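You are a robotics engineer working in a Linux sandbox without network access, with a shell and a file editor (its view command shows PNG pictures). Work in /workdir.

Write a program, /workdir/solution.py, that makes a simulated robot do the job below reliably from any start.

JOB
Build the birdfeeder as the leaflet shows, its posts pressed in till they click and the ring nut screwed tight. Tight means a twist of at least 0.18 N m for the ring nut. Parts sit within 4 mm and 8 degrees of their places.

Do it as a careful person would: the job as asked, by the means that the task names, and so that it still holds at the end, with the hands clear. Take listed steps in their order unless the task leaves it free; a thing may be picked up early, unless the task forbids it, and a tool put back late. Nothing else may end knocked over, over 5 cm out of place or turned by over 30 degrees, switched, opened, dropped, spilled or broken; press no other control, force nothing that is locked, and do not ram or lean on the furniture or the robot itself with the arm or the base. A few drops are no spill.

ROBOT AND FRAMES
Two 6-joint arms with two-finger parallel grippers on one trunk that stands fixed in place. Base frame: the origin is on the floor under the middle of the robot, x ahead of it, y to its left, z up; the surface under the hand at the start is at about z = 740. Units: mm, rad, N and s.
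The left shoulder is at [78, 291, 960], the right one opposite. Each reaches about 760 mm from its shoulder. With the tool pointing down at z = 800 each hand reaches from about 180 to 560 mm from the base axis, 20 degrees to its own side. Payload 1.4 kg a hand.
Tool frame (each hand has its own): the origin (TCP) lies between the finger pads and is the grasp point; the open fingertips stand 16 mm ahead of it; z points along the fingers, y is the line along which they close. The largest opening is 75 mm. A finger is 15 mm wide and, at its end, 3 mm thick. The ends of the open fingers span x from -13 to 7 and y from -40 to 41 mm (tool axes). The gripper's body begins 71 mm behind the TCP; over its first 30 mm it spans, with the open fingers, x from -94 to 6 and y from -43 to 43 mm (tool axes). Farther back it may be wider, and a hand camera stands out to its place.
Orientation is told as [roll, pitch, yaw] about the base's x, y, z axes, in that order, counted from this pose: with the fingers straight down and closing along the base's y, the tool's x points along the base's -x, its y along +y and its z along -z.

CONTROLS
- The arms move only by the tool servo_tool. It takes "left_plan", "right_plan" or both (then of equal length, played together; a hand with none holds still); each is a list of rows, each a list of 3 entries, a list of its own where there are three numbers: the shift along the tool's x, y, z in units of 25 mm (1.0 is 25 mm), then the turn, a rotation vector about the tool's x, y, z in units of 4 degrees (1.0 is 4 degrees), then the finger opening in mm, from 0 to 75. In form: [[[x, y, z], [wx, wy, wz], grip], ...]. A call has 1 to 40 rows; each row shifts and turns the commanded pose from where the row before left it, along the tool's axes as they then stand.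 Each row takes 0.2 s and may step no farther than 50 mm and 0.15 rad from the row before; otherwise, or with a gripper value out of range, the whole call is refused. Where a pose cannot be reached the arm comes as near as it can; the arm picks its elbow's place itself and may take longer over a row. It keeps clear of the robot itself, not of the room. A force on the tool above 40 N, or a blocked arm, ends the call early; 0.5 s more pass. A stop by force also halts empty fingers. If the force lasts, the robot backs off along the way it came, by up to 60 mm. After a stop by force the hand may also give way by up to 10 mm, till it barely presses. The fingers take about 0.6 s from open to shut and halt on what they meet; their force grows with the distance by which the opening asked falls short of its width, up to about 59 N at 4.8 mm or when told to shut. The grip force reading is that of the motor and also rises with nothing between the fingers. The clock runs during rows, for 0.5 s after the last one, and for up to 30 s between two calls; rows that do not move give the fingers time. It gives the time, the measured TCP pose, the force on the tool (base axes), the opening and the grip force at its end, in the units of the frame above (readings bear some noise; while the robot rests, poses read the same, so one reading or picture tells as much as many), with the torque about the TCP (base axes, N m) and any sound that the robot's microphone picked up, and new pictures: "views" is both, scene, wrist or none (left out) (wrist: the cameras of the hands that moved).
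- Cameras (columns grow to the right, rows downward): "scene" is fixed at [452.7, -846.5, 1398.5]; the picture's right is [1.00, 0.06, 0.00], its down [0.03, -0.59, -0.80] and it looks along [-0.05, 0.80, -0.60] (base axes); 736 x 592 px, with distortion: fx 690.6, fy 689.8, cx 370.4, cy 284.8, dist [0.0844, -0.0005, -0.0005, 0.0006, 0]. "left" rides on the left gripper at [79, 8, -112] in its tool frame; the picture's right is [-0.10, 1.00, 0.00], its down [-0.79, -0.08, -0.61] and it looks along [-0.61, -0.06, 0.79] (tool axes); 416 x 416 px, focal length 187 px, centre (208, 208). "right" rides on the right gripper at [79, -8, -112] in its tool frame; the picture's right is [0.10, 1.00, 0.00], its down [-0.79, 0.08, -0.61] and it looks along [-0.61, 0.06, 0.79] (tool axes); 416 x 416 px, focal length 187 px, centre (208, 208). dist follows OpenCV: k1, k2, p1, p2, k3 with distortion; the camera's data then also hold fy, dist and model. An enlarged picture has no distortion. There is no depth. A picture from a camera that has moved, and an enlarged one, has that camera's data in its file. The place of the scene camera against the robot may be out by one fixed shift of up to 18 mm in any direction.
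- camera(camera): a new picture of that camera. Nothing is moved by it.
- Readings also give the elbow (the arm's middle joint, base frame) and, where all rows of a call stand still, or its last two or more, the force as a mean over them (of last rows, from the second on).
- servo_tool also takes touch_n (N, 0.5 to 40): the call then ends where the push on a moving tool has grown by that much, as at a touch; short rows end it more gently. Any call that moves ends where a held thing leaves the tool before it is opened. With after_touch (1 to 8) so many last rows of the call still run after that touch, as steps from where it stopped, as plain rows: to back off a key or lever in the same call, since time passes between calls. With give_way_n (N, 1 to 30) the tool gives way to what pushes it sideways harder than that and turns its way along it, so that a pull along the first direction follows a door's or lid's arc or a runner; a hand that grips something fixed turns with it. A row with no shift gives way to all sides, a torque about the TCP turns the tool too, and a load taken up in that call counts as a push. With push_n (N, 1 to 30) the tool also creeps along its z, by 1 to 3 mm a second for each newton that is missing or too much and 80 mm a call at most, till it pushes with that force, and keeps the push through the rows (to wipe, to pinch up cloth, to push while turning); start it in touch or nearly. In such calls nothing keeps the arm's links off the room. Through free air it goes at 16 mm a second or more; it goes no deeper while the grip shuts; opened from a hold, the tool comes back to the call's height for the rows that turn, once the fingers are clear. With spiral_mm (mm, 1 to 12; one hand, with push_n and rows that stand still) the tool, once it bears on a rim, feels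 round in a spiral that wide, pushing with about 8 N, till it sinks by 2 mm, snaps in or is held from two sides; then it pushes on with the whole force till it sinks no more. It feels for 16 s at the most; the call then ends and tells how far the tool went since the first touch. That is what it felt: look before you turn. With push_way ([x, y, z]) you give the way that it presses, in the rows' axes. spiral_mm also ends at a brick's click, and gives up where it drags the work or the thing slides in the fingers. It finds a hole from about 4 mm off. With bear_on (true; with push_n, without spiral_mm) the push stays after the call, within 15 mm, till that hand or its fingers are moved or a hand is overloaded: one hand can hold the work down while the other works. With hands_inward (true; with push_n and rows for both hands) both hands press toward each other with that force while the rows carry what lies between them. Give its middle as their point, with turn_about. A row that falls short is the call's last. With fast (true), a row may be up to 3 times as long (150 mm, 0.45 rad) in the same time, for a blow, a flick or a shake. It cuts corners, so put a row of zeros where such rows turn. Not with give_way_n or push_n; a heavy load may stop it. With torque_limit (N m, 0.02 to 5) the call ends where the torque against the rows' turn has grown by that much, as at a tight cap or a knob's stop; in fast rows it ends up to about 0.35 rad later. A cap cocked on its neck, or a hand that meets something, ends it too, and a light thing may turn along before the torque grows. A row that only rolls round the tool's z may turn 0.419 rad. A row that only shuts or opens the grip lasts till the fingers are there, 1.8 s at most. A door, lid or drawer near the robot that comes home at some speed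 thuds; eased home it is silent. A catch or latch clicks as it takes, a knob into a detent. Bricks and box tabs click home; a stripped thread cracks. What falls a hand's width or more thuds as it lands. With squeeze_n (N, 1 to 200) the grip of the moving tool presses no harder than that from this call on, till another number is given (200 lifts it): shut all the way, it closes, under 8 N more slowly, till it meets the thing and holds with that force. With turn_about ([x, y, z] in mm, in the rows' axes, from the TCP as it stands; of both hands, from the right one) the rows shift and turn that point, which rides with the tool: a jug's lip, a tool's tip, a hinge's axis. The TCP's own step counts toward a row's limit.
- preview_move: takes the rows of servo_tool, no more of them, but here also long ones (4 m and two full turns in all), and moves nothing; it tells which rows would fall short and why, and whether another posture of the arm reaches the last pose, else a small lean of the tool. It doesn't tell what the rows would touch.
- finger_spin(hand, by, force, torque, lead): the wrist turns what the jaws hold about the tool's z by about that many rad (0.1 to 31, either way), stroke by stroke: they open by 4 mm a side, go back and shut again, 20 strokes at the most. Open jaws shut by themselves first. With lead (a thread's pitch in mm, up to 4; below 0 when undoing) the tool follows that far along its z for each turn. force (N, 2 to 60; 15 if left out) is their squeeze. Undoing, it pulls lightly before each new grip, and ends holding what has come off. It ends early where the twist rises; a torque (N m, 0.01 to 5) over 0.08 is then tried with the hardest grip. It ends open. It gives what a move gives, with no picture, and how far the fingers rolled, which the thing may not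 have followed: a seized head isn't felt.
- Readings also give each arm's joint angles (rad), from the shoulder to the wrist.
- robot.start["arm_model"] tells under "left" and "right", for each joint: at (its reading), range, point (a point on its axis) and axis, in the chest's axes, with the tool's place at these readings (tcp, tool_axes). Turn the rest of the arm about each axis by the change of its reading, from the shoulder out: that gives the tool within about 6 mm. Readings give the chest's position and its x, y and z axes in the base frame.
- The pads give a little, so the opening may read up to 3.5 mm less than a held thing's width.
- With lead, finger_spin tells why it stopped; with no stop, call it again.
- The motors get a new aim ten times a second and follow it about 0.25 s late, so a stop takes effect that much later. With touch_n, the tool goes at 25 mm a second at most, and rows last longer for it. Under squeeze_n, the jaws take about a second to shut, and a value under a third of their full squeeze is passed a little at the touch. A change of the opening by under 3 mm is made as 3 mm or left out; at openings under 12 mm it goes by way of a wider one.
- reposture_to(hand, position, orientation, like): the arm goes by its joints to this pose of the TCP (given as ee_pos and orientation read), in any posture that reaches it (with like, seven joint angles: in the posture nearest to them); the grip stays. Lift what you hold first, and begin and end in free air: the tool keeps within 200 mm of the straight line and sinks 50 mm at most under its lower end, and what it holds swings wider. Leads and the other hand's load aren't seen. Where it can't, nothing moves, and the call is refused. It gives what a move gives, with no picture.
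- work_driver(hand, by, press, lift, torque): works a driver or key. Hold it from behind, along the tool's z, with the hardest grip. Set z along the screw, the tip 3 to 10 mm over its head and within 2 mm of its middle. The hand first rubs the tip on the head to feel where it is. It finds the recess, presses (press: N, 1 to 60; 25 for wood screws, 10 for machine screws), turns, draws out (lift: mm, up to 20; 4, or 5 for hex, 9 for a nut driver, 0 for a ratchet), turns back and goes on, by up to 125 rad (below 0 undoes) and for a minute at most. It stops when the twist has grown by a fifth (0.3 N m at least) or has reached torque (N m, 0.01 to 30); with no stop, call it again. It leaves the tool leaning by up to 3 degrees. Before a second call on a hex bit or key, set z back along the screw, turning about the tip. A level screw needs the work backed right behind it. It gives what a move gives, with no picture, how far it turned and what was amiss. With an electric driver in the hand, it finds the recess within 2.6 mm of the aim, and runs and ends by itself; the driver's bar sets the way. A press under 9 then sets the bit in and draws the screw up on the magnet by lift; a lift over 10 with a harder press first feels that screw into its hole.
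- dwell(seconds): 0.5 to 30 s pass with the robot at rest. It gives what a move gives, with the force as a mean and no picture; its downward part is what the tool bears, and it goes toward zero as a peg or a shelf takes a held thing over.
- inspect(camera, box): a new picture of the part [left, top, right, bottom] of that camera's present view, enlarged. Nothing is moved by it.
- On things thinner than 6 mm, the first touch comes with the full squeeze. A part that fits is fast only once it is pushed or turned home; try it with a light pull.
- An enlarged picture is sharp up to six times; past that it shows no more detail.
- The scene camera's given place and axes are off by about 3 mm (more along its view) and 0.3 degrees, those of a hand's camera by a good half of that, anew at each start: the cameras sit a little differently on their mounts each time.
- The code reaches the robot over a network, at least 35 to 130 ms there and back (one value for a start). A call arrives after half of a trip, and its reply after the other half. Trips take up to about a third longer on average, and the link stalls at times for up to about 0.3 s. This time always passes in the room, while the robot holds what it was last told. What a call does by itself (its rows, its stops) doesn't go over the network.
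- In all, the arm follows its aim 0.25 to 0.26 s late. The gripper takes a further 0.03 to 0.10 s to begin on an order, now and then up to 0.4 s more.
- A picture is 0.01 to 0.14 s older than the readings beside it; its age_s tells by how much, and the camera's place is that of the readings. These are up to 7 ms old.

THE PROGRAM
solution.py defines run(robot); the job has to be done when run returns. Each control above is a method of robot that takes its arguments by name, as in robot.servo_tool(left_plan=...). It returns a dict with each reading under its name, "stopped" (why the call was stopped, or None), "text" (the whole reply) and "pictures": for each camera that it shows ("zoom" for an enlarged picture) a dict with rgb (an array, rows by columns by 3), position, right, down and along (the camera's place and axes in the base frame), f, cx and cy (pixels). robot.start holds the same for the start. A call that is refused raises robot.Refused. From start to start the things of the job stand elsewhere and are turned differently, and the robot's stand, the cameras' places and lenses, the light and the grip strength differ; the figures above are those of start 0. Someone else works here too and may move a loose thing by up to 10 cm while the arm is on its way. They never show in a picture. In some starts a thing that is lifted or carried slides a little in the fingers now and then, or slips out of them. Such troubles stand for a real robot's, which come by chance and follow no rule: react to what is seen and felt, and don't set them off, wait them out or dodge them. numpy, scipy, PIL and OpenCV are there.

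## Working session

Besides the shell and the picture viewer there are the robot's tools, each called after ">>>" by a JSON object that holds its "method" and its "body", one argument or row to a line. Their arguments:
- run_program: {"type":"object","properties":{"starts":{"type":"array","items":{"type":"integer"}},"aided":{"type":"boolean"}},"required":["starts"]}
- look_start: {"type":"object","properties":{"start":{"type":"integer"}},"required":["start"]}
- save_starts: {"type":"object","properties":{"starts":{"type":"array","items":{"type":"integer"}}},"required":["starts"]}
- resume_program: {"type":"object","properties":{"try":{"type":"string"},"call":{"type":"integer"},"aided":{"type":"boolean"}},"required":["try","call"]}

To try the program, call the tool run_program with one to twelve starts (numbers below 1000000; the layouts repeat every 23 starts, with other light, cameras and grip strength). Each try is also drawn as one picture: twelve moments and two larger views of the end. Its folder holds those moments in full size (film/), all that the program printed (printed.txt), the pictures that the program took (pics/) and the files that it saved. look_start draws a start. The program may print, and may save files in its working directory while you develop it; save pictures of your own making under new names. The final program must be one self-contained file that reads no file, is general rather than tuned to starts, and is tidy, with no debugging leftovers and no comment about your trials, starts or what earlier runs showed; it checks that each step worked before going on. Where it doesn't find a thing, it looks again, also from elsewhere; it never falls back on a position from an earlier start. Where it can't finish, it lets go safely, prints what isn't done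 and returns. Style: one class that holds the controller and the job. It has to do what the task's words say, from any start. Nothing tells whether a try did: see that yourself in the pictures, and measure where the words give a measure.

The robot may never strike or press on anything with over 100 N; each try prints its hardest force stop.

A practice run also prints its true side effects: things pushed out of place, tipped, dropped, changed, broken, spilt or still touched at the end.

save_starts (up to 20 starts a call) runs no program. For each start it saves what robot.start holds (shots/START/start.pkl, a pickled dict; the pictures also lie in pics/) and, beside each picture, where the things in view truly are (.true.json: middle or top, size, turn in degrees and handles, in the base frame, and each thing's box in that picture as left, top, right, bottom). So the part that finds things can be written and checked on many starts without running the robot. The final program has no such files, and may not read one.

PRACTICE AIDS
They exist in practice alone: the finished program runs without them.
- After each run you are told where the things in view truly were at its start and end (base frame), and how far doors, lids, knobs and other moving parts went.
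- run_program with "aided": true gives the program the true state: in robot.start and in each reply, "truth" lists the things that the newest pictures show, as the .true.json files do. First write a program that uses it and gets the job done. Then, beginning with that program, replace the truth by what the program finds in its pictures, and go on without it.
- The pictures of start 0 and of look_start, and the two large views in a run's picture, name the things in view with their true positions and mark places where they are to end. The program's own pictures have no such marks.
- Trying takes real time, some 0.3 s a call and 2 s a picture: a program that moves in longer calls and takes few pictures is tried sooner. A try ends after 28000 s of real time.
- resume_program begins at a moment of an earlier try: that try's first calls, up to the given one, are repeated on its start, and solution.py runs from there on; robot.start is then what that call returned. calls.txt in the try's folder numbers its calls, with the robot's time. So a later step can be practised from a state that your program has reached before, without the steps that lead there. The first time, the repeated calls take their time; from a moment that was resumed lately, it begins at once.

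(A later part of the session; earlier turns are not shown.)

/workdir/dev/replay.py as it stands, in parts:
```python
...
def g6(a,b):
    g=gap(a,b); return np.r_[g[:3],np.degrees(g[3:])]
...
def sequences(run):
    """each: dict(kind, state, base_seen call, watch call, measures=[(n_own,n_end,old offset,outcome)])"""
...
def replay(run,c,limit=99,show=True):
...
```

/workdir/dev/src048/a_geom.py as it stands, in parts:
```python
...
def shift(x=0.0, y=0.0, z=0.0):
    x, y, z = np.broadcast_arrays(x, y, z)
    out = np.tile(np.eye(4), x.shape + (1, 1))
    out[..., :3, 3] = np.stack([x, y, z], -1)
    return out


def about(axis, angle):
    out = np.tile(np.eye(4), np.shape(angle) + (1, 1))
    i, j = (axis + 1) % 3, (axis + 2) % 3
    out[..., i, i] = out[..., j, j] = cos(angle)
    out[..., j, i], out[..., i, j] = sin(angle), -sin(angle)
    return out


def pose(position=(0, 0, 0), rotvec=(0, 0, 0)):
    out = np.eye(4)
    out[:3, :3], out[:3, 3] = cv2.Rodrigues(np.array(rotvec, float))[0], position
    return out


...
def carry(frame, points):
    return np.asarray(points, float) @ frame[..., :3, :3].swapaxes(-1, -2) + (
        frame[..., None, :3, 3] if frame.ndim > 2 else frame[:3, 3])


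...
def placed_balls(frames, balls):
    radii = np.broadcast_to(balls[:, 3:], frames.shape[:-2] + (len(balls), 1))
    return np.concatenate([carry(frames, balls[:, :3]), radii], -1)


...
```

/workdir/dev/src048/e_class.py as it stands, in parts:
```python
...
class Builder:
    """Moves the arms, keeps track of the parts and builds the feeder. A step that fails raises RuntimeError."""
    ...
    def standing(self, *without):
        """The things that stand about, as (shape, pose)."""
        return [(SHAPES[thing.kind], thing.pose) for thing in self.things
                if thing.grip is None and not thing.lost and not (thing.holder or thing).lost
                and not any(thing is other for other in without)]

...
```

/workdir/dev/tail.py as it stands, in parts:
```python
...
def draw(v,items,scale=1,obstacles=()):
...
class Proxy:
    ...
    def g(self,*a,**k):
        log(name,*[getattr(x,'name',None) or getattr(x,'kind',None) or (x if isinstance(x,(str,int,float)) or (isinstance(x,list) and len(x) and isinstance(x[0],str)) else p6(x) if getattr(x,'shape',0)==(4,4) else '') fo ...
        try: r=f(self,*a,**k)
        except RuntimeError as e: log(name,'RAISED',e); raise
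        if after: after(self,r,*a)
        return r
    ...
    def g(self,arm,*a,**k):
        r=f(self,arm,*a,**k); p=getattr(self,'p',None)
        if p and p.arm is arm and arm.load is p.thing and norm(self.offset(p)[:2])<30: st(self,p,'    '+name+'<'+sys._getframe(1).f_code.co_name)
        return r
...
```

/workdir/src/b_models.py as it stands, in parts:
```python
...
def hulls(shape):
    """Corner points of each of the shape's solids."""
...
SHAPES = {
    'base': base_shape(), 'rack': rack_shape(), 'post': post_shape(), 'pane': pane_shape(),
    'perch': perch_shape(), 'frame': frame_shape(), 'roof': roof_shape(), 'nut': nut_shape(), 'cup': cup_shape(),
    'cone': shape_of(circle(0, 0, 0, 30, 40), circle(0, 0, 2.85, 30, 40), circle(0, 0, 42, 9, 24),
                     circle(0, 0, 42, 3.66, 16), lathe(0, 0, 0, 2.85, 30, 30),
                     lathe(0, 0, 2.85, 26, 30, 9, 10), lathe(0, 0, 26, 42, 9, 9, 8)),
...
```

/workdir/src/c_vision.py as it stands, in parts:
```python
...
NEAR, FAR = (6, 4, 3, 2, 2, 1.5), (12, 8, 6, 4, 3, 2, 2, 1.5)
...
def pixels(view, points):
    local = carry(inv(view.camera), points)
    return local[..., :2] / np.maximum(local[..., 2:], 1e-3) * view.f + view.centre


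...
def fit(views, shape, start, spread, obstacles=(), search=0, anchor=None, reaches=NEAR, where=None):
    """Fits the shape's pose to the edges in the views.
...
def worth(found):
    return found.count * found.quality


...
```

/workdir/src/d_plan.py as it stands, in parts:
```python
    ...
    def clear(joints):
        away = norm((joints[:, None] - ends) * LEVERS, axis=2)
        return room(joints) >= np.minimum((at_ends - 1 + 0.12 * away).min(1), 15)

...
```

```bash
cd /workdir && cat src/g_nut.py src/h_main.py dev/tail.py dev/x_job.py dev/replay.py
```

```text
    # ------------------------------------------------------------ screwing the nut

    def nut_height(self, arm, nut):
        """Finds anew where the feeder's top is, and how high the nut stands above the washer."""
        seat = np.array([0, 0, WASHER_TOP])
        view = self.look(arm, carry(self.base.pose, [seat + (30 * i, 30 * j, z) for i, j in CORNERS for z in (-40, 25)]))
        found = self.fit_feeder(view, (4, 4, 2, 0.7, 0.7, 3), seat, 8)
        if found.quality < 0.4:
            raise RuntimeError('the roof cannot be made out')
        self.move(self.base, found.pose)
        found = max((locate([view], BARREL, self.base.pose @ shift(z=WASHER_TOP + height), (0.7, 0.7, 2, 1, 1, 0.1),
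                            [], np.zeros(3), 1) for height in (0, 3, 6)), key=lambda result: result.count * result.quality)
        if found.quality < 0.5:
            raise RuntimeError('the nut is not on the rod')
        nut.pose = found.pose
        return (inv(self.base.pose) @ nut.pose)[2, 3] - WASHER_TOP

    def follow(self, arm, joints, **options):
        return self.play(arm, links(arm.plain, np.array(joints))[3], **options)

    def twist(self, arm):
        return self.reading[arm.name + '_torque'][2]

    def rehearse(self, arm, joints):
        """Makes a stroke with open fingers. Returns, along it, the joints' lag and the twist that friction feigns."""
        lags, twists = [np.zeros(6)], []
        for aim in joints:
            self.follow(arm, [aim + lags[-1]])
            lags.append(aim + lags[-1] - self.joints(arm))
            twists.append(self.twist(arm))
        return np.array(lags[1:]), np.array(twists)

    def tighten(self, arm, aims, twists):
        """Turns on step by step with the hardest grip. Returns whether the twist was reached."""
        self.set_fingers(arm, 0)
        felt = [0]
        for aim, friction in zip(aims, twists):
            self.follow(arm, [aim])
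            felt.append(self.twist(arm) - friction)
            if min(felt[-2:]) > TWIST:
                return True
        return False

    def screw(self, nut):
        """Screws the nut down and tight, stroke by stroke."""
        foot = carry(self.base.pose, (0, 0, WASHER_TOP))
        (_, tools), arm = max(((widest_stroke(arm.model, foot, self.obstacles(None, nut)), arm) for arm in self.arms),
                              key=lambda option: option[0][0])
        self.park(self.other(arm))
        arm.opening = STROKE_OPENING
        self.travel(arm, shift(*foot + (0, 0, 40)) @ tools[0])
        self.move(self.base, self.base_seen(arm, np.array([0, 0, WASHER_TOP])))
        self.reach(arm, shift(*nut.pose[:3, 3] + (0, 0, 3)) @ tools[0], 12)
        self.nut_height(arm, nut)
        joints = joints_for(arm.model, shift(*nut.pose[:3, 3]) @ tools)
        lags, twists = self.rehearse(arm, joints)
        newton = np.array([winding(arm.model, aim, nut.pose[:3, 3], (0, 0, -1)) for aim in joints])
        tight = snug = False
        for _ in range(45):
            self.set_fingers(arm, STROKE_OPENING)
            self.follow(arm, joints[norm((joints - self.joints(arm)) * LEVERS, axis=1).argmin()::-1])
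            height = self.nut_height(arm, nut)
            if tight:
                break
            joints = joints_for(arm.model, shift(*nut.pose[:3, 3]) @ tools)
            self.follow(arm, (joints + lags)[:2])
            self.set_fingers(arm, 0, 15)
            if (snug and height < 1.5) or height < 0.2:
                tight = self.tighten(arm, (joints + lags + 7 * newton)[2:], twists[2:])
                self.glide(arm, arm.read, 5)
            else:
                snug = self.follow(arm, (joints + lags + 2 * newton)[2:], torque_limit=0.25)
        self.reach(arm, shift(z=45) @ self.tool(arm), 12)
        if not tight or height > 1.2:
            raise RuntimeError('the nut is not screwed down tight')

    # ------------------------------------------------------------ the whole job

    def vacant(self, kind):
        """The seats for this kind of part that are still empty."""
        taken = [thing.pose[:2, 3] for thing in self.all_of(kind) if thing.holder is self.base]
        return [seat for seat in seats(kind) if all(norm((self.base.pose @ seat)[:2, 3] - spot) > 10 for spot in taken)]

    def choose(self, kind):
        """What to do next with a part of this kind. The far and the awkward seats are filled first, and a part
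        is kept back for a seat that it can only be taken to once the other parts are out of the way."""
        loose = [thing for thing in self.all_of(kind) if thing.holder is not self.base]
        places = [seat @ KINDS[kind].turns for seat in self.vacant(kind)]
        plans = [self.plan(loose, turns, kind) for turns in places]
        kept = [self.plan(loose, turns, kind, without=loose).thing for turns, plan in zip(places, plans) if not plan.thing]
        free = [thing for thing in loose if not any(thing is other for other in kept)]
        for options in [self.plan(free, turns, kind) for turns in places if len(free) < len(loose)], plans:
            if any(plan.thing for plan in options):
                return min((plan for plan in options if plan.thing),
                           key=lambda plan: plan.value - 0.05 * (self.base.pose @ plan.place)[0, 3])
        for thing, turns in product(loose, places):
            plan = self.plan_relay(thing, turns) if thing.holder is None else None
            if plan and plan.thing:
                return plan
        raise RuntimeError('the %s cannot be brought to its place' % kind)

    def replan(self, plan):
        """Chooses anew where the load is to go, now that it is known how it lies in the fingers."""
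        kind, grip = plan.thing.kind, plan.thing.grip
        places = np.vstack([seat @ KINDS[kind].turns for seat in self.vacant(kind)])
        value, release = place_merits(plan.arm.model, grip[None], np.array([plan.width]), self.base.pose @ places,
                                      self.obstacles(), kind)
        if value.max() > -np.inf:
            plan.place, plan.release = places[value.argmax()], release[0, value.argmax()]

    def put_in(self, plan):
        self.line_up(plan)
        clicks = self.clicks
        self.enter(plan)
        self.lower(plan)
        if plan.thing.kind == 'post' and not any(self.press(plan, clicks) for _ in range(3)):
            self.flaws.append('a post did not click')
        self.let_go(plan, self.base)

    def install(self, kind):
        """Takes a part of this kind and brings it to its seat, or to where it can be taken better."""
        if any(arm.load for arm in self.arms):
            self.replan(self.task)
        else:
            lost = [thing for thing in self.things if thing.lost]
            if not self.search(['base', 'rack', kind], lost[0].pose[:2, 3] if lost else (400, 0)):
                raise RuntimeError('a %s cannot be found' % kind)
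            self.task = self.choose(kind)
            self.take(self.task)
        (self.set_down if self.task.relay else self.put_in)(self.task)

    def recover(self):
        """Brings the hands into free air after a step has failed, and notes a load that is gone."""
        for arm in self.arms:
            thing = arm.load
            if thing and not self.holding(self.task):
                thing.pose, thing.lost = rested(thing.kind, self.load_pose(arm)), True
                thing.grip = arm.load = None
            if not arm.load and arm.opening < 1:
                self.set_fingers(arm, opening_for(self.task.width))
            rise = arm.free_height - self.tool(arm)[2, 3]
            if rise > 10:
                self.reach(arm, shift(z=rise) @ self.tool(arm), 10, touch_n=20)

    def persist(self, step, *arguments):
        for self.failures in range(6):
            try:
                return step(*arguments)
            except RuntimeError as trouble:
                print('Setback: %s.' % trouble)
                self.recover()
        raise RuntimeError('too many setbacks')

    def build(self):
        self.persist(self.survey)
        for kind in KINDS:
            while self.vacant(kind):
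                self.persist(self.install, kind)
        self.persist(self.screw, self.all_of('nut')[0])
        for arm in self.arms:
            self.persist(self.park, arm)


def run(robot):
    Builder(robot).build()

# ================= dev =================
import pickle, time, os, traceback, sys
np.set_printoptions(precision=2,suppress=True,linewidth=170)
T0=time.time()
DEV=Record(b=None,proxy=None,views=[],moves=[])
def log(*a):
    with open('log.txt','a') as f: print('[%d %.0fs %.0fw]'%(DEV.proxy.n,DEV.b.reading['t'],time.time()-T0) if DEV.b else '',*a,file=f)
def draw(v,items,scale=1,obstacles=()):
    im=cv2.resize(v.rgb[...,::-1],None,fx=scale,fy=scale,interpolation=cv2.INTER_CUBIC)
    for sh,T in items:
        P,uv,n=samples(v,sh,T,obstacles)
        if not len(P): continue
        d,w=nearest_edges(v,uv,n,2)
        for p,dd,ww in zip((uv+0.5)*scale-0.5,d,w):
            cv2.circle(im,tuple(np.round(p*16).astype(int).tolist()),14,(255,255,0) if abs(dd)<1.2 and ww>0.2 else (255,0,255),-1,cv2.LINE_AA,4)
    return im
def ty(T):
    z=T[:3,2]; y=T[:3,1]; yaw=np.arctan2(-y[0],y[1]); return '%d/%d/%d'%(np.degrees(yaw),np.degrees(np.arctan2(z[0]*cos(yaw)+z[1]*sin(yaw),-z[2])),np.degrees(np.arcsin(y[2])))
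def g6(a,b): 
    g=gap(a,b); return np.r_[g[:3],np.degrees(g[3:])]
def p6(T): return np.r_[T[:3,3],np.degrees(turn_of(T))].round(1)
class Proxy:
    def __init__(s,robot,n=0): s._r=robot; s.n=n; s.start=robot.start; s.Refused=robot.Refused; s.truth=robot.start.get('truth')
    def __getattr__(s,name):
        f=getattr(s._r,name)
        def call(**k):
            s.n+=1; r=f(**k)
            if r.get('truth'): s.truth=r['truth']
            if name not in('inspect','camera'):
                extra=[l for l in r['text'].split('\n') if l.split(':')[0].strip() not in r and l.strip()]
                snd={k2:v for k2,v in r.items() if (not k2.startswith(('left','right','chest','t','pictures')) or 'reach' in k2 or 'slip' in k2 or 'slid' in k2) and v}
                snd={k2:v for k2,v in snd.items() if not k2.startswith(('stopped in','hardest','stops so'))}
                if snd or extra: log('   reply',str(snd)[:260],extra)
                DEV.moves.append(dict(n=s.n,name=name,k=k,aims=[a.aim for a in DEV.b.arms],r={a:b for a,b in r.items() if a not in('pictures','text','truth')}))
            return r
        return call
_fit=fit; _locate=locate
def locate(views,shape,start,spread,obstacles=(),*a,**k):
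    r=_locate(views,shape,start,spread,obstacles,*a,**k); kind=([n for n,s in SHAPES.items() if np.allclose(s.low,shape.low)]+['barrel' if shape is BARREL else 'capped' if shape is CAPPED_CROWN else 'crown'])[0]; who=sys._getframe(1).f_code.co_name
    if who not in('<genexpr>','<listcomp>'):
        log('  fit',who,kind,'q%.2f'%r.quality,r.count,g6(start,r.pose)); [keep(v,kind,shape,r,obstacles,who,i) for i,v in enumerate(views)]
    return r
def keep(v,kind,shape,r,obstacles,who,i=0):
    os.makedirs('v',exist_ok=True); name='v/%04d_%s_%s_%d'%(DEV.proxy.n,who,kind,i)
    while os.path.exists(name+'.jpg'): name+='b'
    cv2.imwrite(name+'.jpg',draw(v,[(shape,r.pose)],1,obstacles))
    pickle.dump(dict(png=cv2.imencode('.png',v.rgb)[1],f=v.f,centre=v.centre,camera=v.camera,balls=v.balls,pose=r.pose,quality=r.quality,count=r.count,kind=kind,things=[(t.kind,t.pose) for t in DEV.b.things if t.grip is None],obstacles=[([n for n,s in SHAPES.items() if s is o][0],w) for o,w in obstacles if any(s is o for s in SHAPES.values())]),open(name+'.pkl','wb'))
def checkpoint(tag=''):
    b=DEV.b; os.makedirs('state',exist_ok=True); log('CHECKPOINT',tag)
    pickle.dump(({k:v for k,v in b.__dict__.items() if k not in('robot','reading')},{k:v for k,v in b.reading.items() if k!='pictures'},DEV.proxy.start),open('state/%d.pkl'%DEV.proxy.n,'wb'))
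    pickle.dump(DEV.moves,open('moves.pkl','wb'))
    print(DEV.proxy.n,b.reading['t'],*b.reading['left_ee_pos'],*b.reading['right_ee_pos'],file=open('state/index.txt','a'))
def begin(robot):
    DEV.proxy=Proxy(robot)
    if robot.start['t']>0.01:
        def far(l):
            v=[float(x) for x in l.split()[1:]]; return abs(v[0]-robot.start['t'])+norm(np.r_[robot.start['left_ee_pos'],robot.start['right_ee_pos']]-v[1:])
        import glob
        _,folder,n=min(((far(l),f.split('/')[3],l.split()[0]) for f in sorted(glob.glob('/workdir/runs/*/state/index.txt'))[::-1] for l in open(f)),key=lambda x:x[0])
        state,reading,start=pickle.load(open('/workdir/runs/%s/state/%s.pkl'%(folder,n),'rb'))
        b=Builder.__new__(Builder); b.__dict__.update(state); b.robot=DEV.proxy; b.reading={**reading,**{k:v for k,v in robot.start.items() if k in reading}}; DEV.proxy.start=start; DEV.proxy.n=int(n); DEV.b=b
        log('resumed',folder,n,reading['t'],[g6(pose(reading[a.name+'_ee_pos']),pose(b.reading[a.name+'_ee_pos']))[:3] for a in b.arms])
        return b,True
    DEV.b=Builder(DEV.proxy); return DEV.b,False
def wrap(name,after=None):
    f=getattr(Builder,name)
    def g(self,*a,**k):
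        log(name,*[getattr(x,'name',None) or getattr(x,'kind',None) or (x if isinstance(x,(str,int,float)) or (isinstance(x,list) and len(x) and isinstance(x[0],str)) else p6(x) if getattr(x,'shape',0)==(4,4) else '') for x in a])
        try: r=f(self,*a,**k)
        except RuntimeError as e: log(name,'RAISED',e); raise
        if after: after(self,r,*a)
        return r
    setattr(Builder,name,g)
_identify=Builder.identify
def identify(self,arm,kind,rough):
    got=[]; global fit; f=fit
    def spy(*a,**k): r=_fit(*a,**k); got.append((r,a[0][0])); return r
    fit=spy
    try: r=_identify(self,arm,kind,rough)
    finally: fit=f
    if got:
        x,v=max(got,key=lambda g:g[0].count*g[0].quality**2+1000*hasattr(g[0],'score')); keep(v,kind,FULL_RACK if kind=='rack' else SHAPES[kind],x,self.standing(),'id')
        log('  identify',kind,'OK' if r else 'no','s%.2f/%.2f q%.2f'%(rough[0].score,getattr(x,'score',-1),x.quality),x.count,p6(x.pose))
    else: log('  identify',kind,'nothing',p6(rough[0].pose))
    return r
Builder.identify=identify
for name in ('scan','search','calibrate','refind'): wrap(name)
NO_REFIND=True

def after_plan(b,r,*a):
    if r.value==-np.inf: return log('  no plan')
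    log('  plan',r.arm.name,'v%.1f'%r.value,r.thing.pose[:2,3],ty(r.thing.pose@r.pick),'->',r.place[:2,3],ty(b.base.pose@r.place@r.grip),'rel',r.release,'grip',r.grip[:3,3])
wrap('plan',after_plan)
wrap('take',lambda b,r,p:log('  held',b.width(p.arm),g6(inv(p.grip),inv(p.thing.grip))))
wrap('line_up',lambda b,r,p:log('  offset',b.offset(p)))

def st(b,p,tag):
    arm=p.arm
    log(tag,b.offset(p),'rot',g6(b.goal(p,0),b.tool(arm))[3:],'F',b.reading[arm.name+'_contact_force'],'lag',(arm.aim-arm.read)[:3,3],'w',b.width(arm))
def spy(name):
    f=getattr(Builder,name)
    def g(self,arm,*a,**k):
        r=f(self,arm,*a,**k); p=getattr(self,'p',None)
        if p and p.arm is arm and arm.load is p.thing and norm(self.offset(p)[:2])<30: st(self,p,'    '+name+'<'+sys._getframe(1).f_code.co_name)
        return r
    setattr(Builder,name,g)
for name in ('creep','glide','step'): spy(name)
for name in ('enter','lower','press','let_go','set_down'): wrap(name,lambda b,r,*p:log('  ->',r))
wrap('watch',lambda b,r,p,g:log('  eye',(b.base.pose@p.eye)[:3,3]-(b.base.pose@p.place)[:3,3],ty(b.tool(b.other(p.arm)))))
wrap('measure_load',lambda b,r,p:st(b,p,'  seen %s'%r))
def placed(b,r,p,holder):
    kind=p.thing.kind; thing=p.thing
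    if holder:
        for arm in ([p.arm]+([b.other(p.arm)] if p.eye is not None else [])):
            pts=carry(thing.pose,np.vstack(hulls(SHAPES[kind]))); pts=np.vstack([pts+14*np.array(c) for c in product(SIGNS,repeat=3)])
            v=b.look(arm,pts); obs=[o for o in b.standing(thing)]
            if arm is not p.arm: v.camera=b.base.pose@p.eye
            r=_locate([v],SHAPES[kind],thing.pose,(2,2,2,1,1,1),obs,SHAPES[kind].middle,3)
            log('  placed',kind,'own' if arm is p.arm else 'side','q%.2f'%r.quality,r.count,g6(thing.pose,r.pose)); keep(v,kind,SHAPES[kind],r,obs,'placed')
    checkpoint('placed '+kind)
_ti=Builder.install
def install(b,kind):
    b.p=None; return _ti(b,kind)
Builder.install=install
_take=Builder.take
def take(b,p): b.p=p; return _take(b,p)
Builder.take=take
wrap('let_go',placed); wrap('line_up',lambda b,r,p:checkpoint('lined '+p.thing.kind)); wrap('install'); wrap('screw'); wrap('plan_relay')
_rec=Builder.recover
def recover(b):
    checkpoint('trouble'); b.trouble=getattr(b,'trouble',0)+1
    for a in b.arms: b.look(a)
    log('TROUBLE',[(t['name'],t['centre'],t.get('tilt')) for t in DEV.proxy.truth or [] if b.task and b.task.thing.kind in t['name']]); _rec(b)
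Builder.recover=recover
wrap('nut_height',lambda b,r,*a:log('  h %.2f'%r))
def run(robot):
    b,resumed=begin(robot)
    try:
        if not resumed: b.persist(b.survey); checkpoint('survey')
        for kind in KINDS:
            while b.vacant(kind): b.persist(b.install,kind)
        b.persist(b.screw,b.all_of('nut')[0])
        for arm in b.arms: b.persist(b.park,arm)
        log('DONE'); print('DONE')
    except Exception: log(traceback.format_exc()); print('EXC'); checkpoint('exc')
"""replay stored measure_load views: python3 dev/replay.py RUN kind [first call]"""
exec(open('/workdir/dev/st.py').read())
import re
def g6(a,b):
    g=gap(a,b); return np.r_[g[:3],np.degrees(g[3:])]
def pk(run,n,pat):
    f=sorted(glob.glob('/workdir/runs/%s/v/%04d_%s.pkl'%(run,n,pat)),key=len); return [pickle.load(open(x,'rb')) for x in f]
def sequences(run):
    """each: dict(kind, state, base_seen call, watch call, measures=[(n_own,n_end,old offset,outcome)])"""
    L=open('/workdir/runs/%s/log.txt'%run).read().split('\n'); out=[]; cur=None; kind=None
    for l in L:
        m=re.match(r'\[(\d+) \S+ \S+\] +(.*)',l)
        if not m: continue
        n,t=int(m[1]),m[2]
        if t.startswith('install ') and 'RAISED' not in t: kind=t.split()[1]; cur=None
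        if t.strip()=='line_up' and cur is None: cur=dict(kind=kind,ms=[],fits=[],state=None,watch=None); out.append(cur)
        if cur is None: continue
        if t.startswith('fit fit_feeder') and not cur['ms'] and cur['watch'] is None: cur['fits'].append(n)
        if t.startswith('eye '): cur['watch']=n
        if t.startswith('measure_load') and 'RAISED' not in t: cur['ms'].append(dict(n=n+1,out=''))
        if t.startswith('seen '): cur['ms'][-1].update(end=n,old=np.array(re.search(r'\[(.*?)\]',t)[1].split(),float))
        if t.startswith('glide<enter'): cur['ms'][-1]['out']='try '+re.search(r'\[(.*?)\]',t)[0]
        if t.strip()=='lower' and cur['ms']: cur['ms'][-1]['out']+=' IN'
        if t.startswith('CHECKPOINT') and cur['state'] is None: cur['state']=n
    return [c for c in out if c['ms'] and c['state']]
def replay(run,c,limit=99,show=True):
    b=load(run,c['state']); p=b.task; arm=p.arm; rows=[]
    if arm.load is None: return rows
    p.gauged=False; p.thing.grip=p.grip.copy()
    w=pk(run,c['watch'],'fit_feeder_*')[-1]; p.eye=inv(w['pose'])@w['camera']
    if c['kind']!='roof': b.move(b.base,pk(run,c['fits'][0],'fit_feeder_*')[-1]['pose'])
    for m in c['ms'][:limit]:
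        if 'end' not in m: continue
        if c['kind']=='roof':
            o=pk(run,m['end'],'fit_grip_roof_0')[0]; s=pk(run,m['end'],'measure_load_roof_0')[0]
            tool=None
            for mv in pickle.load(open('/workdir/runs/%s/moves.pkl'%run,'rb')):
                if mv['n']<m['n']: r=mv['r']
            tool=links(arm.model,joints_for(arm.plain,read_pose(r,arm.name)))[3]
            own=loadv(o,tool@o['camera'],placed_balls(tool,o['balls'])); side=loadv(s,balls=s['balls'])
        else:
            o=pk(run,m['n'],'fit_feeder_*')[0]; own=loadv(o,balls=o['balls']); tool=own.camera@inv(arm.mount)
            if m['end']>m['n']: s=pk(run,m['end'],'fit_feeder_*')[0]; side=loadv(s,balls=s['balls'])
            else: p.eye=None
        b.tool=lambda a:tool; b.close_up=lambda a,p:own if a is arm else side; b.debug=None; t=time.time()
        try: b.measure_load(p); err=''
        except RuntimeError as e: err=str(e)
        d=b.debug; off=b.offset(p); a=p.grip[:3,3]; dg=g6(inv(p.grip)@shift(*a),inv(p.thing.grip)@shift(*a))
        rows.append(dict(off=off,old=m['old'],d=d,err=err,dg=dg,out=m['out'],n=m['n']))
        if show: print(run[-7:],c['kind'],m['n'],'new',off.round(1),'old',m['old'].round(1),'G',dg.round(1),err or (d and 'q %.2f/%d %.2f/%d|%.2f/%d %.2f/%d miss %s chi %.0f'%(d.base.quality,d.base.count,d.held.quality,d.held.count,d.placing.quality,d.placing.count,d.seen.quality,d.seen.count,d.miss[:3].round(1),d.chi)),m['out'],'%.1fs'%(time.time()-t))
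    return rows
if __name__=='__main__':
    np.set_printoptions(precision=1,suppress=True,linewidth=200)
    for a in sys.argv[1:]:
        s,kind,*rest=a.split(':'); run='048_start'+s
        for c in sequences(run):
            if c['kind']==kind and (not rest or not rest[0] or c['ms'][0]['n']<=int(rest[0])<=c['ms'][-1]['n']+1): replay(run,c,int(rest[1]) if len(rest)>1 else 99)
```

```bash
cd /workdir && cat dev/st.py dev/rv.py; time python3 dev/replay.py 10:post:185:4 8:perch:858:4 0:nut::4
```

```text
exec(open('/workdir/dev/off.py').read())
exec(compile(''.join(open(f).read() for f in sorted(glob.glob('/workdir/src/[e-z]_*.py'))),'class','exec'))
def load(run,n):
    state,reading,start=pickle.load(open('/workdir/runs/%s/state/%s.pkl'%(run,n),'rb'))
    b=Builder.__new__(Builder); b.__dict__.update(state); b.reading=reading; b.robot=Record(start=start); return b
"""overlays of a replay: python3 dev/rv.py s:kind:call:index ..."""
exec(open('/workdir/dev/replay.py').read().split("if __name__")[0])
np.set_printoptions(precision=1,suppress=True,linewidth=200)
ims=[]; _fl=Builder.fit_load; _ff=Builder.fit_feeder; cur=[]
def fl(b,p,v,*a):
    r=_fl(b,p,v,*a); cur.append(cv2.resize(draw(v,[(SHAPES[p.thing.kind],b.tool(p.arm)@r.pose)],1),(360,360))); return r
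def ff(b,v,*a):
    r=_ff(b,v,*a); cur.append(cv2.resize(draw(v,[(b.whole(b.base)[0],r.pose)],1,b.screens(*b.whole(b.base)[1])),(360,360))); return r
Builder.fit_load=fl; Builder.fit_feeder=ff
_ml=Builder.measure_load
def ml(b,p): cur.clear(); return _ml(b,p)
Builder.measure_load=ml
for a in sys.argv[1:]:
    s,kind,n,k=a.split(':'); run=('048_start'+s) if '_' not in s else s
    for c in sequences(run):
        if c['kind']==kind and c['ms'][0]['n']<=int(n)<=c['ms'][-1]['n']+1: replay(run,c,int(k)); ims.append(np.hstack((cur+[np.zeros((360,360,3),np.uint8)]*4)[:4]))
cv2.imwrite('/workdir/pics/a.png',np.vstack(ims)); print('ok')
start10 post 184 new [13.3 -2.1 41.4] old [13.3 -2.  36.7] G [-4.4 -0.1 -3.   0.1 -7.1 -0. ] q 0.95/310 0.87/94|0.97/227 0.64/70 miss [ 1.2  3.  -0.6] chi 1  0.7s
start10 post 188 new [13.6 -1.9 20.6] old [ 2.4  1.7 24.9] G [-2.  -0.5  7.2  0.8 -8.2 -0.2] q 0.92/366 0.89/96|0.90/189 0.87/103 miss [ -0.3   0.6 -14. ] chi 359  0.4s
start10 post 191 new [ 3.6  0.6 14.4] old [ 2.6  1.2 28. ] G [ 6.2 -0.1  5.2  0.1 -5.  -0. ] q 0.81/319 0.86/83|0.97/187 0.84/102 miss [0.2 1.  1.3] chi 2  0.4s
start10 post 194 new [ 3.9  1.  14.7] old [ 3.8  1.  28.9] G [ 6.9 -0.2  4.   0.2 -1.2 -0.3] q 0.92/318 0.87/88|0.97/179 0.89/104 miss [-0.2  3.   0.9] chi 5  0.3s
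_start8 perch 857 new [ -4.7  -4.6 130.9] old [  0.  -10.7 130.4] G [ 2.3 -0.2 -3.9  0.2 -0.2 -0. ] q 0.76/184 0.69/41|0.73/191 0.60/64 miss [-4.7  0.9  0.4] chi 34  2.1s
_start8 perch 861 new [-6.4  6.7 26.9] old [-1.6  0.2 25.2] G [ 2.3 -0.2 -3.9  0.2 -0.2 -0. ] None  0.4s
_start8 perch 863 new [-5.5  5.8 18.8] old [-0.7 -0.7 16.9] G [ 2.3 -0.2 -3.9  0.2 -0.2 -0. ] None  0.4s
_start8 perch 865 new [-4.8  6.2 20.7] old [-0.1 -0.3 18.7] G [ 2.3 -0.2 -3.9  0.2 -0.2 -0. ] None try [-0.77  0.   16.5 ] 0.4s
_start0 nut 828 new [-4.   0.6 18. ] old [-3.9  0.6 18.1] G [-0.7  0.1  1.8  3.8 -1.1  0.4] q 0.60/40 0.87/100|0.69/108 0.72/62 miss [-0.3 -1.6  0.4] chi 1  0.6s
_start0 nut 831 new [-0.9  0.  14.5] old [-0.8  0.  14.5] G [-0.8  0.1  1.8  3.4 -1.2  0.2] q 0.61/43 0.84/97|0.68/106 0.73/63 miss [-0.9 -1.9  0.3] chi 3  0.6s
_start0 nut 834 new [0.5 0.  7.9] old [-0.2 -0.1  7.4] G [-2.1 -0.1  5.5  4.5 -1.3  0.6] q 0.66/48 0.81/91|0.68/104 0.73/66 miss [ 3.8 -2.9  1.5] chi 13 try [-0.27  0.67  5.  ] 0.6s
_start0 nut 839 new [-1.7  0.1  4.6] old [-2.3  0.2  4.2] G [-2.6 -0.1  6.4  4.3 -0.1  0.6] q 0.66/47 0.74/78|0.66/97 0.74/67 miss [ 3.9 -3.4  1.3] chi 23  1.1s
real	0m8.608s
user	0m11.328s
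sys	0m0.191s
```

```bash
cd /workdir && cat > dev/ms.py <<'EOF'
"""dense multi-start on fit_load views: python3 dev/ms.py s:kind:call:index"""
exec(open('/workdir/dev/replay.py').read().split("if __name__")[0])
np.set_printoptions(precision=1,suppress=True,linewidth=200)
_fl=Builder.fit_load; cur=[]
def fl(b,p,v,start,spread):
    r=_fl(b,p,v,start,spread); cur.append((b,p,v,start,spread,r,b.tool(p.arm))); return r
Builder.fit_load=fl
_ml=Builder.measure_load
def ml(b,p): cur.clear(); return _ml(b,p)
Builder.measure_load=ml
ims=[]
for a in sys.argv[1:]:
    s,kind,n,k=a.split(':'); run=('048_start'+s) if '_' not in s else s
    for c in sequences(run):
        if c['kind']==kind and c['ms'][0]['n']<=int(n)<=c['ms'][-1]['n']+1:
            replay(run,c,int(k))
            for b,p,v0,start,spread,r,tool in cur[:2]:
                back=inv(tool); v=Record(**{**vars(v0),'camera':back@v0.camera,'balls':placed_balls(back,v0.balls)}); scr=[(o,back@w) for o,w in b.standing()]; an=p.grip[:3,3]
                res=[]; t=time.time(); s0=inv(p.grip); sh=SHAPES[kind]
                for x,z,sw in product(range(-15,16,5),range(-15,16,5),(-7,0,7)):
                    f=fit([v],sh,shift(x,0,z)@about(1,radians(sw))@s0,spread,scr,6,an,FAR); res.append(f)
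                res.sort(key=lambda f:-worth(f)); top=[]
                for f in res:
                    if all(norm(pixels(v,carry(f.pose,hulls(sh)[0]))-pixels(v,carry(g.pose,hulls(sh)[0])),axis=1).max()>4 for g in top): top.append(f)
                print(' got q%.2f %d'%(r.quality,r.count),g6(s0@shift(*an),r.pose@shift(*an)),'%.1fs'%(time.time()-t), 'px/mm %.1f'%(v.f/norm(v.camera[:3,3]-carry(r.pose,an))))
                for f in top[:3]: print('    q%.2f %d'%(f.quality,f.count),g6(s0@shift(*an),f.pose@shift(*an)))
                ims.append(np.hstack([cv2.resize(draw(v0,[(sh,tool@f.pose)],1),(400,400)) for f in [r]+top[:2]]))
cv2.imwrite('/workdir/pics/a.png',np.vstack(ims)); print('ok')
EOF
python3 dev/ms.py 10:post:185:1 8:perch:858:1
```

```text
start10 post 184 new [13.3 -2.1 41.4] old [13.3 -2.  36.7] G [-4.4 -0.1 -3.   0.1 -7.1 -0. ] q 0.95/310 0.87/94|0.97/227 0.64/70 miss [ 1.2  3.  -0.6] chi 1  0.8s
 got q0.75 83 [ 0.  -0.1  0.7  0.  -0.5  0.1] 6.4s px/mm 2.1
    q0.93 109 [ 6.8 -0.1  1.3  0.  -6.5  0. ]
    q0.90 108 [ 9.  -0.1  5.3  0.  -7.9 -0. ]
    q0.80 98 [14.9 -0.   6.1  0.1 -7.5  0. ]
 got q0.64 70 [-3.   0.9 -4.   0.1 -6.8  0.1] 6.5s px/mm 1.5
    q0.90 105 [ 7.1 -0.9  5.5  0.1 -6.5  0.3]
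    q0.69 83 [16.9  0.9  8.6  0.  -6.2  0.3]
    q0.67 72 [-2.   1.7 -4.9  0.1 -6.7  0.1]
_start8 perch 857 new [ -4.7  -4.6 130.9] old [  0.  -10.7 130.4] G [ 2.3 -0.2 -3.9  0.2 -0.2 -0. ] q 0.76/184 0.69/41|0.73/191 0.60/64 miss [-4.7  0.9  0.4] chi 34  2.1s
 got q0.69 41 [ 0.4 -0.4 -0.5  0.1 -1.  -0.1] 5.2s px/mm 3.0
    q0.95 56 [10.  -0.3 -4.9  0.  -1.  -0. ]
    q0.77 50 [ 8.1 -0.2 -3.4 -0.1  4.3 -0.1]
    q0.76 47 [ 6.2 -0.4 -1.9  0.1 -0.1 -0.1]
 got q0.60 64 [ 4.7  0.1 -2.8  0.2 -1.2 -0.3] 5.0s px/mm 1.6
    q0.97 103 [10.1  0.8 -4.8 -0.  -0.8 -0.4]
    q0.77 82 [10.4  5.7 -3.4  0.2 -1.4  0.3]
    q0.63 67 [15.5 -0.4 -7.5  0.2 -1.1 -0.3]
ok
```

View /workdir/pics/a.png

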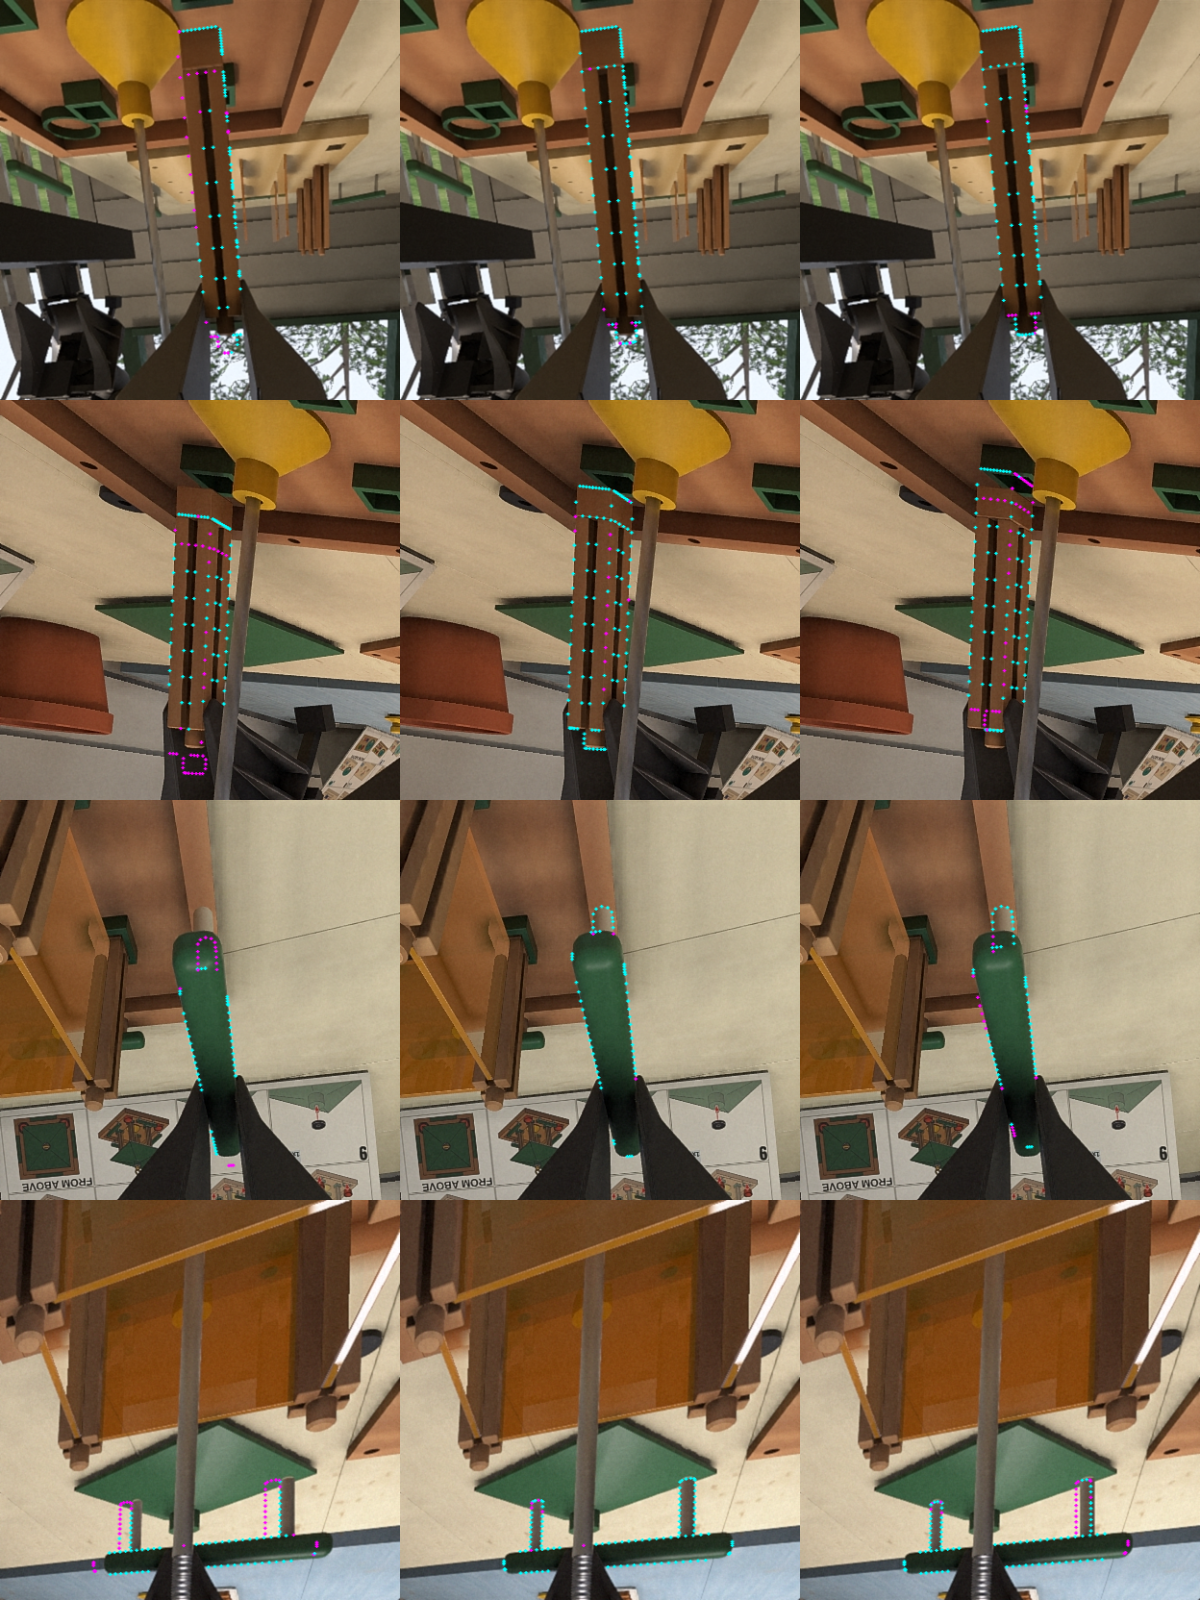

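```bash
cd /workdir && python3 dev/rv.py 0:nut:829:2 4:nut:9999:2 2>&1 | tail -8; grep -n "install nut" -A0 runs/048_start{4,6,7,0}/log.txt; grep -n "nut" runs/048_start0/log.txt | grep -v "fit \|identify" | tail -20
```

```text
_start0 nut 828 new [-4.   0.6 18. ] old [-3.9  0.6 18.1] G [-0.7  0.1  1.8  3.8 -1.1  0.4] q 0.60/40 0.87/100|0.69/108 0.72/62 miss [-0.3 -1.6  0.4] chi 1  0.5s
_start0 nut 831 new [-0.9  0.  14.5] old [-0.8  0.  14.5] G [-0.8  0.1  1.8  3.4 -1.2  0.2] q 0.61/43 0.84/97|0.68/106 0.73/63 miss [-0.9 -1.9  0.3] chi 3  0.5s
ok
runs/048_start4/log.txt:1427:[945 1208s 1718w] install nut
--
runs/048_start6/log.txt:1262:[885 1094s 1525w] install nut
--
runs/048_start7/log.txt:1237:[817 1084s 1488w] install nut
--
runs/048_start0/log.txt:1346:[811 1079s 1529w] install nut
--
runs/048_start0/log.txt:1479:[865 1141s 1635w] install nut
--
runs/048_start0/log.txt:1493:[871 1150s 1647w] install nut
--
runs/048_start0/log.txt:1505:[873 1150s 1649w] install nut
--
runs/048_start0/log.txt:1517:[875 1150s 1651w] install nut
--
runs/048_start0/log.txt:1529:[877 1150s 1653w] install nut
1499:[871 1150s 1647w] plan_relay nut 
1502:[871 1150s 1647w] install RAISED the nut cannot be brought to its place
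1505:[873 1150s 1649w] install nut
1506:[873 1150s 1649w] search ['base', 'rack', 'nut'] 
1507:[873 1150s 1649w] plan   nut
1509:[873 1150s 1649w] plan   nut
1511:[873 1150s 1649w] plan_relay nut 
1514:[873 1150s 1649w] install RAISED the nut cannot be brought to its place
1517:[875 1150s 1651w] install nut
1518:[875 1150s 1651w] search ['base', 'rack', 'nut'] 
1519:[875 1150s 1651w] plan   nut
1521:[875 1150s 1651w] plan   nut
1523:[875 1150s 1651w] plan_relay nut 
1526:[875 1150s 1651w] install RAISED the nut cannot be brought to its place
1529:[877 1150s 1653w] install nut
1530:[877 1150s 1653w] search ['base', 'rack', 'nut'] 
1531:[877 1150s 1653w] plan   nut
1533:[877 1150s 1653w] plan   nut
1535:[877 1150s 1653w] plan_relay nut 
1538:[877 1150s 1653w] install RAISED the nut cannot be brought to its place
```

View /workdir/pics/a.png

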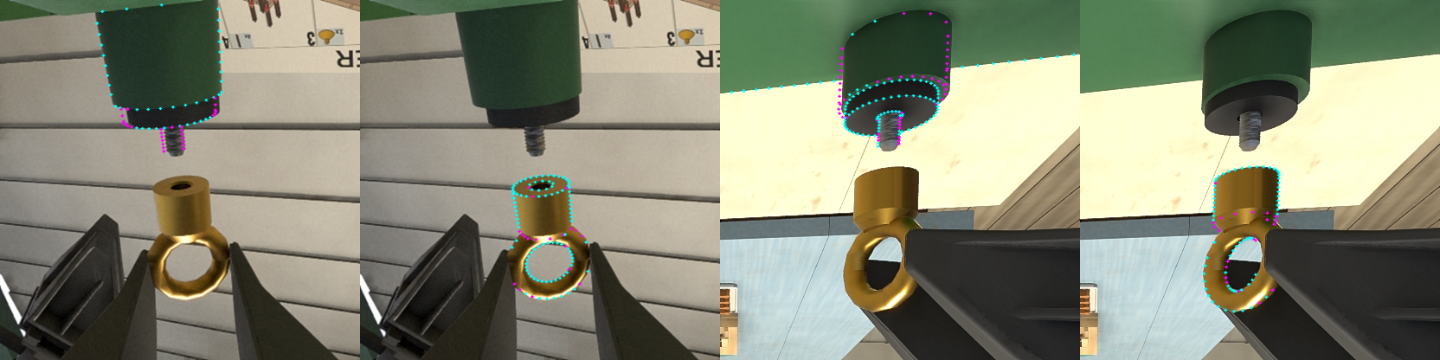

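```bash
cd /workdir && for s in 0 11 4 6 7; do echo "== $s"; awk '/install nut/{f=1} /screw/{f=0} f' runs/048_start$s/log.txt | grep -E "  plan (left|right)|held|seen |glide<enter|RAISED|reply|TROUBLE" | head -14 | sed -E 's/rot \[[^]]*\] //; s/F \[[^]]*\] //; s/lag \[[^]]*\] //' | cut -c1-170; done
```

```text
== 0
[811 1079s 1530w]   plan left v13.2 [425.21 364.09] 20/0/0 -> [0. 0.] -22/91/0 rel 0.0 grip [-1.41  9.91 28.65]
[823 1099s 1549w]   held 28.1 [-1.49  0.    2.3  -0.   -0.    0.  ]
[829 1110s 1564w]   seen True [-3.93  0.63 18.07] w 27.8
[832 1112s 1567w]   seen True [-0.82  0.02 14.46] w 27.8
[835 1113s 1570w]   seen True [-0.21 -0.08  7.35] w 27.8
[836 1115s 1573w]     glide<enter [-0.27  0.67  5.  ] w 27.8
[840 1117s 1583w]   seen True [-2.3   0.19  4.22] w 27.8
[843 1119s 1590w]   seen True [-0.57 -0.41  6.1 ] w 27.8
[844 1120s 1592w]     glide<enter [-0.85  0.42  4.22] w 27.8
[848 1122s 1603w]   seen True [-2.21  0.2   4.01] w 27.8
[851 1124s 1610w]   seen True [0.48 0.25 5.5 ] w 27.8
[852 1124s 1615w]    reply {'stopped': 'stopped in row 2 (left hand): the held thing left the tool; the commanded pose is now the measured one', 'heard': 'thud'} []
[852 1128s 1615w]     glide<enter [1.16 0.7  3.44] w 0.0
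[856 1130s 1623w]   seen False [1.01 4.4  7.4 ] w 0.0
== 11
[817 1095s 1511w]   plan right v8.1 [218.78  64.19] 105/35/0 -> [0. 0.] 158/-67/-15 rel 0.0 grip [-2.41 14.71 30.64]
[830 1118s 1535w]    reply {'stopped': 'stopped in row 3 (right hand): the held thing left the tool; the commanded pose is now the measured one'} []
[830 1119s 1535w] take RAISED the nut did not come up with the hand
[830 1119s 1535w] install RAISED the nut did not come up with the hand
[832 1119s 1537w] TROUBLE []
[845 1155s 1570w] install RAISED the nut cannot be brought to its place
[847 1155s 1572w] TROUBLE []
[847 1155s 1573w] install RAISED the nut cannot be brought to its place
[849 1155s 1574w] TROUBLE []
[849 1155s 1575w] install RAISED the nut cannot be brought to its place
[851 1155s 1577w] TROUBLE []
[851 1155s 1578w] install RAISED the nut cannot be brought to its place
[853 1155s 1579w] TROUBLE []
[853 1155s 1580w] install RAISED the nut cannot be brought to its place
== 4
[945 1208s 1718w]   plan left v12.6 [206.16 356.6 ] 22/-24/0 -> [0. 0.] -17/77/-1 rel 0.0 grip [-1.3  14.11 29.68]
[958 1229s 1739w]   held 28.4 [ 1.42  0.   -2.91 -0.   -0.   -0.  ]
[965 1240s 1755w]   seen True [ 1.8  -2.91 22.07] w 28.4
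[968 1242s 1758w]   seen True [ 1.82 -0.26 14.47] w 28.4
[971 1243s 1762w]   seen True [ 0.75 -0.32  7.67] w 28.4
[974 1247s 1767w]   seen True [-1.04  0.43  7.23] w 28.4
[977 1249s 1771w]   seen True [-1.27  0.06  6.33] w 28.4
[980 1251s 1775w]   seen True [ 0.6  -0.95  7.08] w 28.4
[983 1254s 1779w]   seen True [-0.4   0.51  6.85] w 28.4
[984 1255s 1782w]     glide<enter [-0.3   2.28 -0.38] w 28.4
== 6
[885 1094s 1525w]   plan right v8.5 [ 231.26 -158.05] -8/-11/0 -> [0. 0.] 28/88/-16 rel 0.0 grip [ 0.62 12.79 28.59]
[898 1113s 1543w]   held 29.0 [-1.    0.   -1.91 -0.   -0.    0.  ]
[904 1125s 1559w]   seen True [ 5.19 -0.4  23.2 ] w 29.0
[907 1126s 1562w]   seen True [ 1.01  1.37 14.29] w 29.0
[910 1127s 1564w]   seen True [-0.84  0.81  7.36] w 29.0
[913 1129s 1568w]   seen True [-0.44 -0.29  6.71] w 29.0
[914 1130s 1571w]     glide<enter [-0.51 -0.08 -0.69] w 29.0
== 7
[817 1084s 1488w]   plan left v4.3 [258.31 191.01] -65/24/0 -> [0. 0.] 77/-76/-16 rel 0.0 grip [-1.19 12.43 29.7 ]
[830 1104s 1506w]   held 28.6 [-0.97  0.   -0.64  0.   -0.   -0.  ]
[836 1115s 1523w]   seen True [ 0.09 -2.45 23.77] w 28.4
[839 1118s 1528w]   seen True [ 0.32  0.09 14.45] w 28.4
[842 1120s 1531w]   seen True [ 0.28 -0.61  5.88] w 28.4
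[843 1122s 1534w]     glide<enter [ 1.25 -2.08  2.31] w 28.4
[847 1124s 1542w]   seen True [-0.76  0.48 11.76] w 28.4
[848 1126s 1545w]     glide<enter [ 0.11 -0.86 -0.55] w 28.4
```

```bash
cd /workdir && python3 dev/rv.py 0:nut:829:2 0:nut:829:3 0:nut:829:4 0:nut:829:6 2>&1 | tail -7 | cut -c1-200
```

```text
_start0 nut 828 new [-4.   0.6 18. ] old [-3.9  0.6 18.1] G [-0.7  0.1  1.8  3.8 -1.1  0.4] q 0.60/40 0.87/100|0.69/108 0.72/62 miss [-0.3 -1.6  0.4] chi 1  0.5s
_start0 nut 831 new [-0.9  0.  14.5] old [-0.8  0.  14.5] G [-0.8  0.1  1.8  3.4 -1.2  0.2] q 0.61/43 0.84/97|0.68/106 0.73/63 miss [-0.9 -1.9  0.3] chi 3  0.5s
_start0 nut 834 new [0.5 0.  7.9] old [-0.2 -0.1  7.4] G [-2.1 -0.1  5.5  4.5 -1.3  0.6] q 0.66/48 0.81/91|0.68/104 0.73/66 miss [ 3.8 -2.9  1.5] chi 13 try [-0.27  0.67  5.  ] 0.5s
_start0 nut 839 new [-1.7  0.1  4.6] old [-2.3  0.2  4.2] G [-2.6 -0.1  6.4  4.3 -0.1  0.6] q 0.66/47 0.74/78|0.66/97 0.74/67 miss [ 3.9 -3.4  1.3] chi 23  0.9s
_start0 nut 842 new [ 0.1 -0.4  6.5] old [-0.6 -0.4  6.1] G [-2.6 -0.1  6.2  4.  -0.3  0.6] q 0.70/49 0.75/80|0.65/97 0.79/70 miss [ 3.2 -2.7  1.7] chi 6 try [-0.85  0.42  4.22] 0.9s
_start0 nut 847 new [-1.4  0.4  4.5] old [-2.2  0.2  4. ] G [-2.9 -0.1  6.2  4.7  0.9  0.8] q 0.66/46 0.80/86|0.66/96 0.80/72 miss [ 4.  -2.7  1.9] chi 10  0.3s
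ok
```

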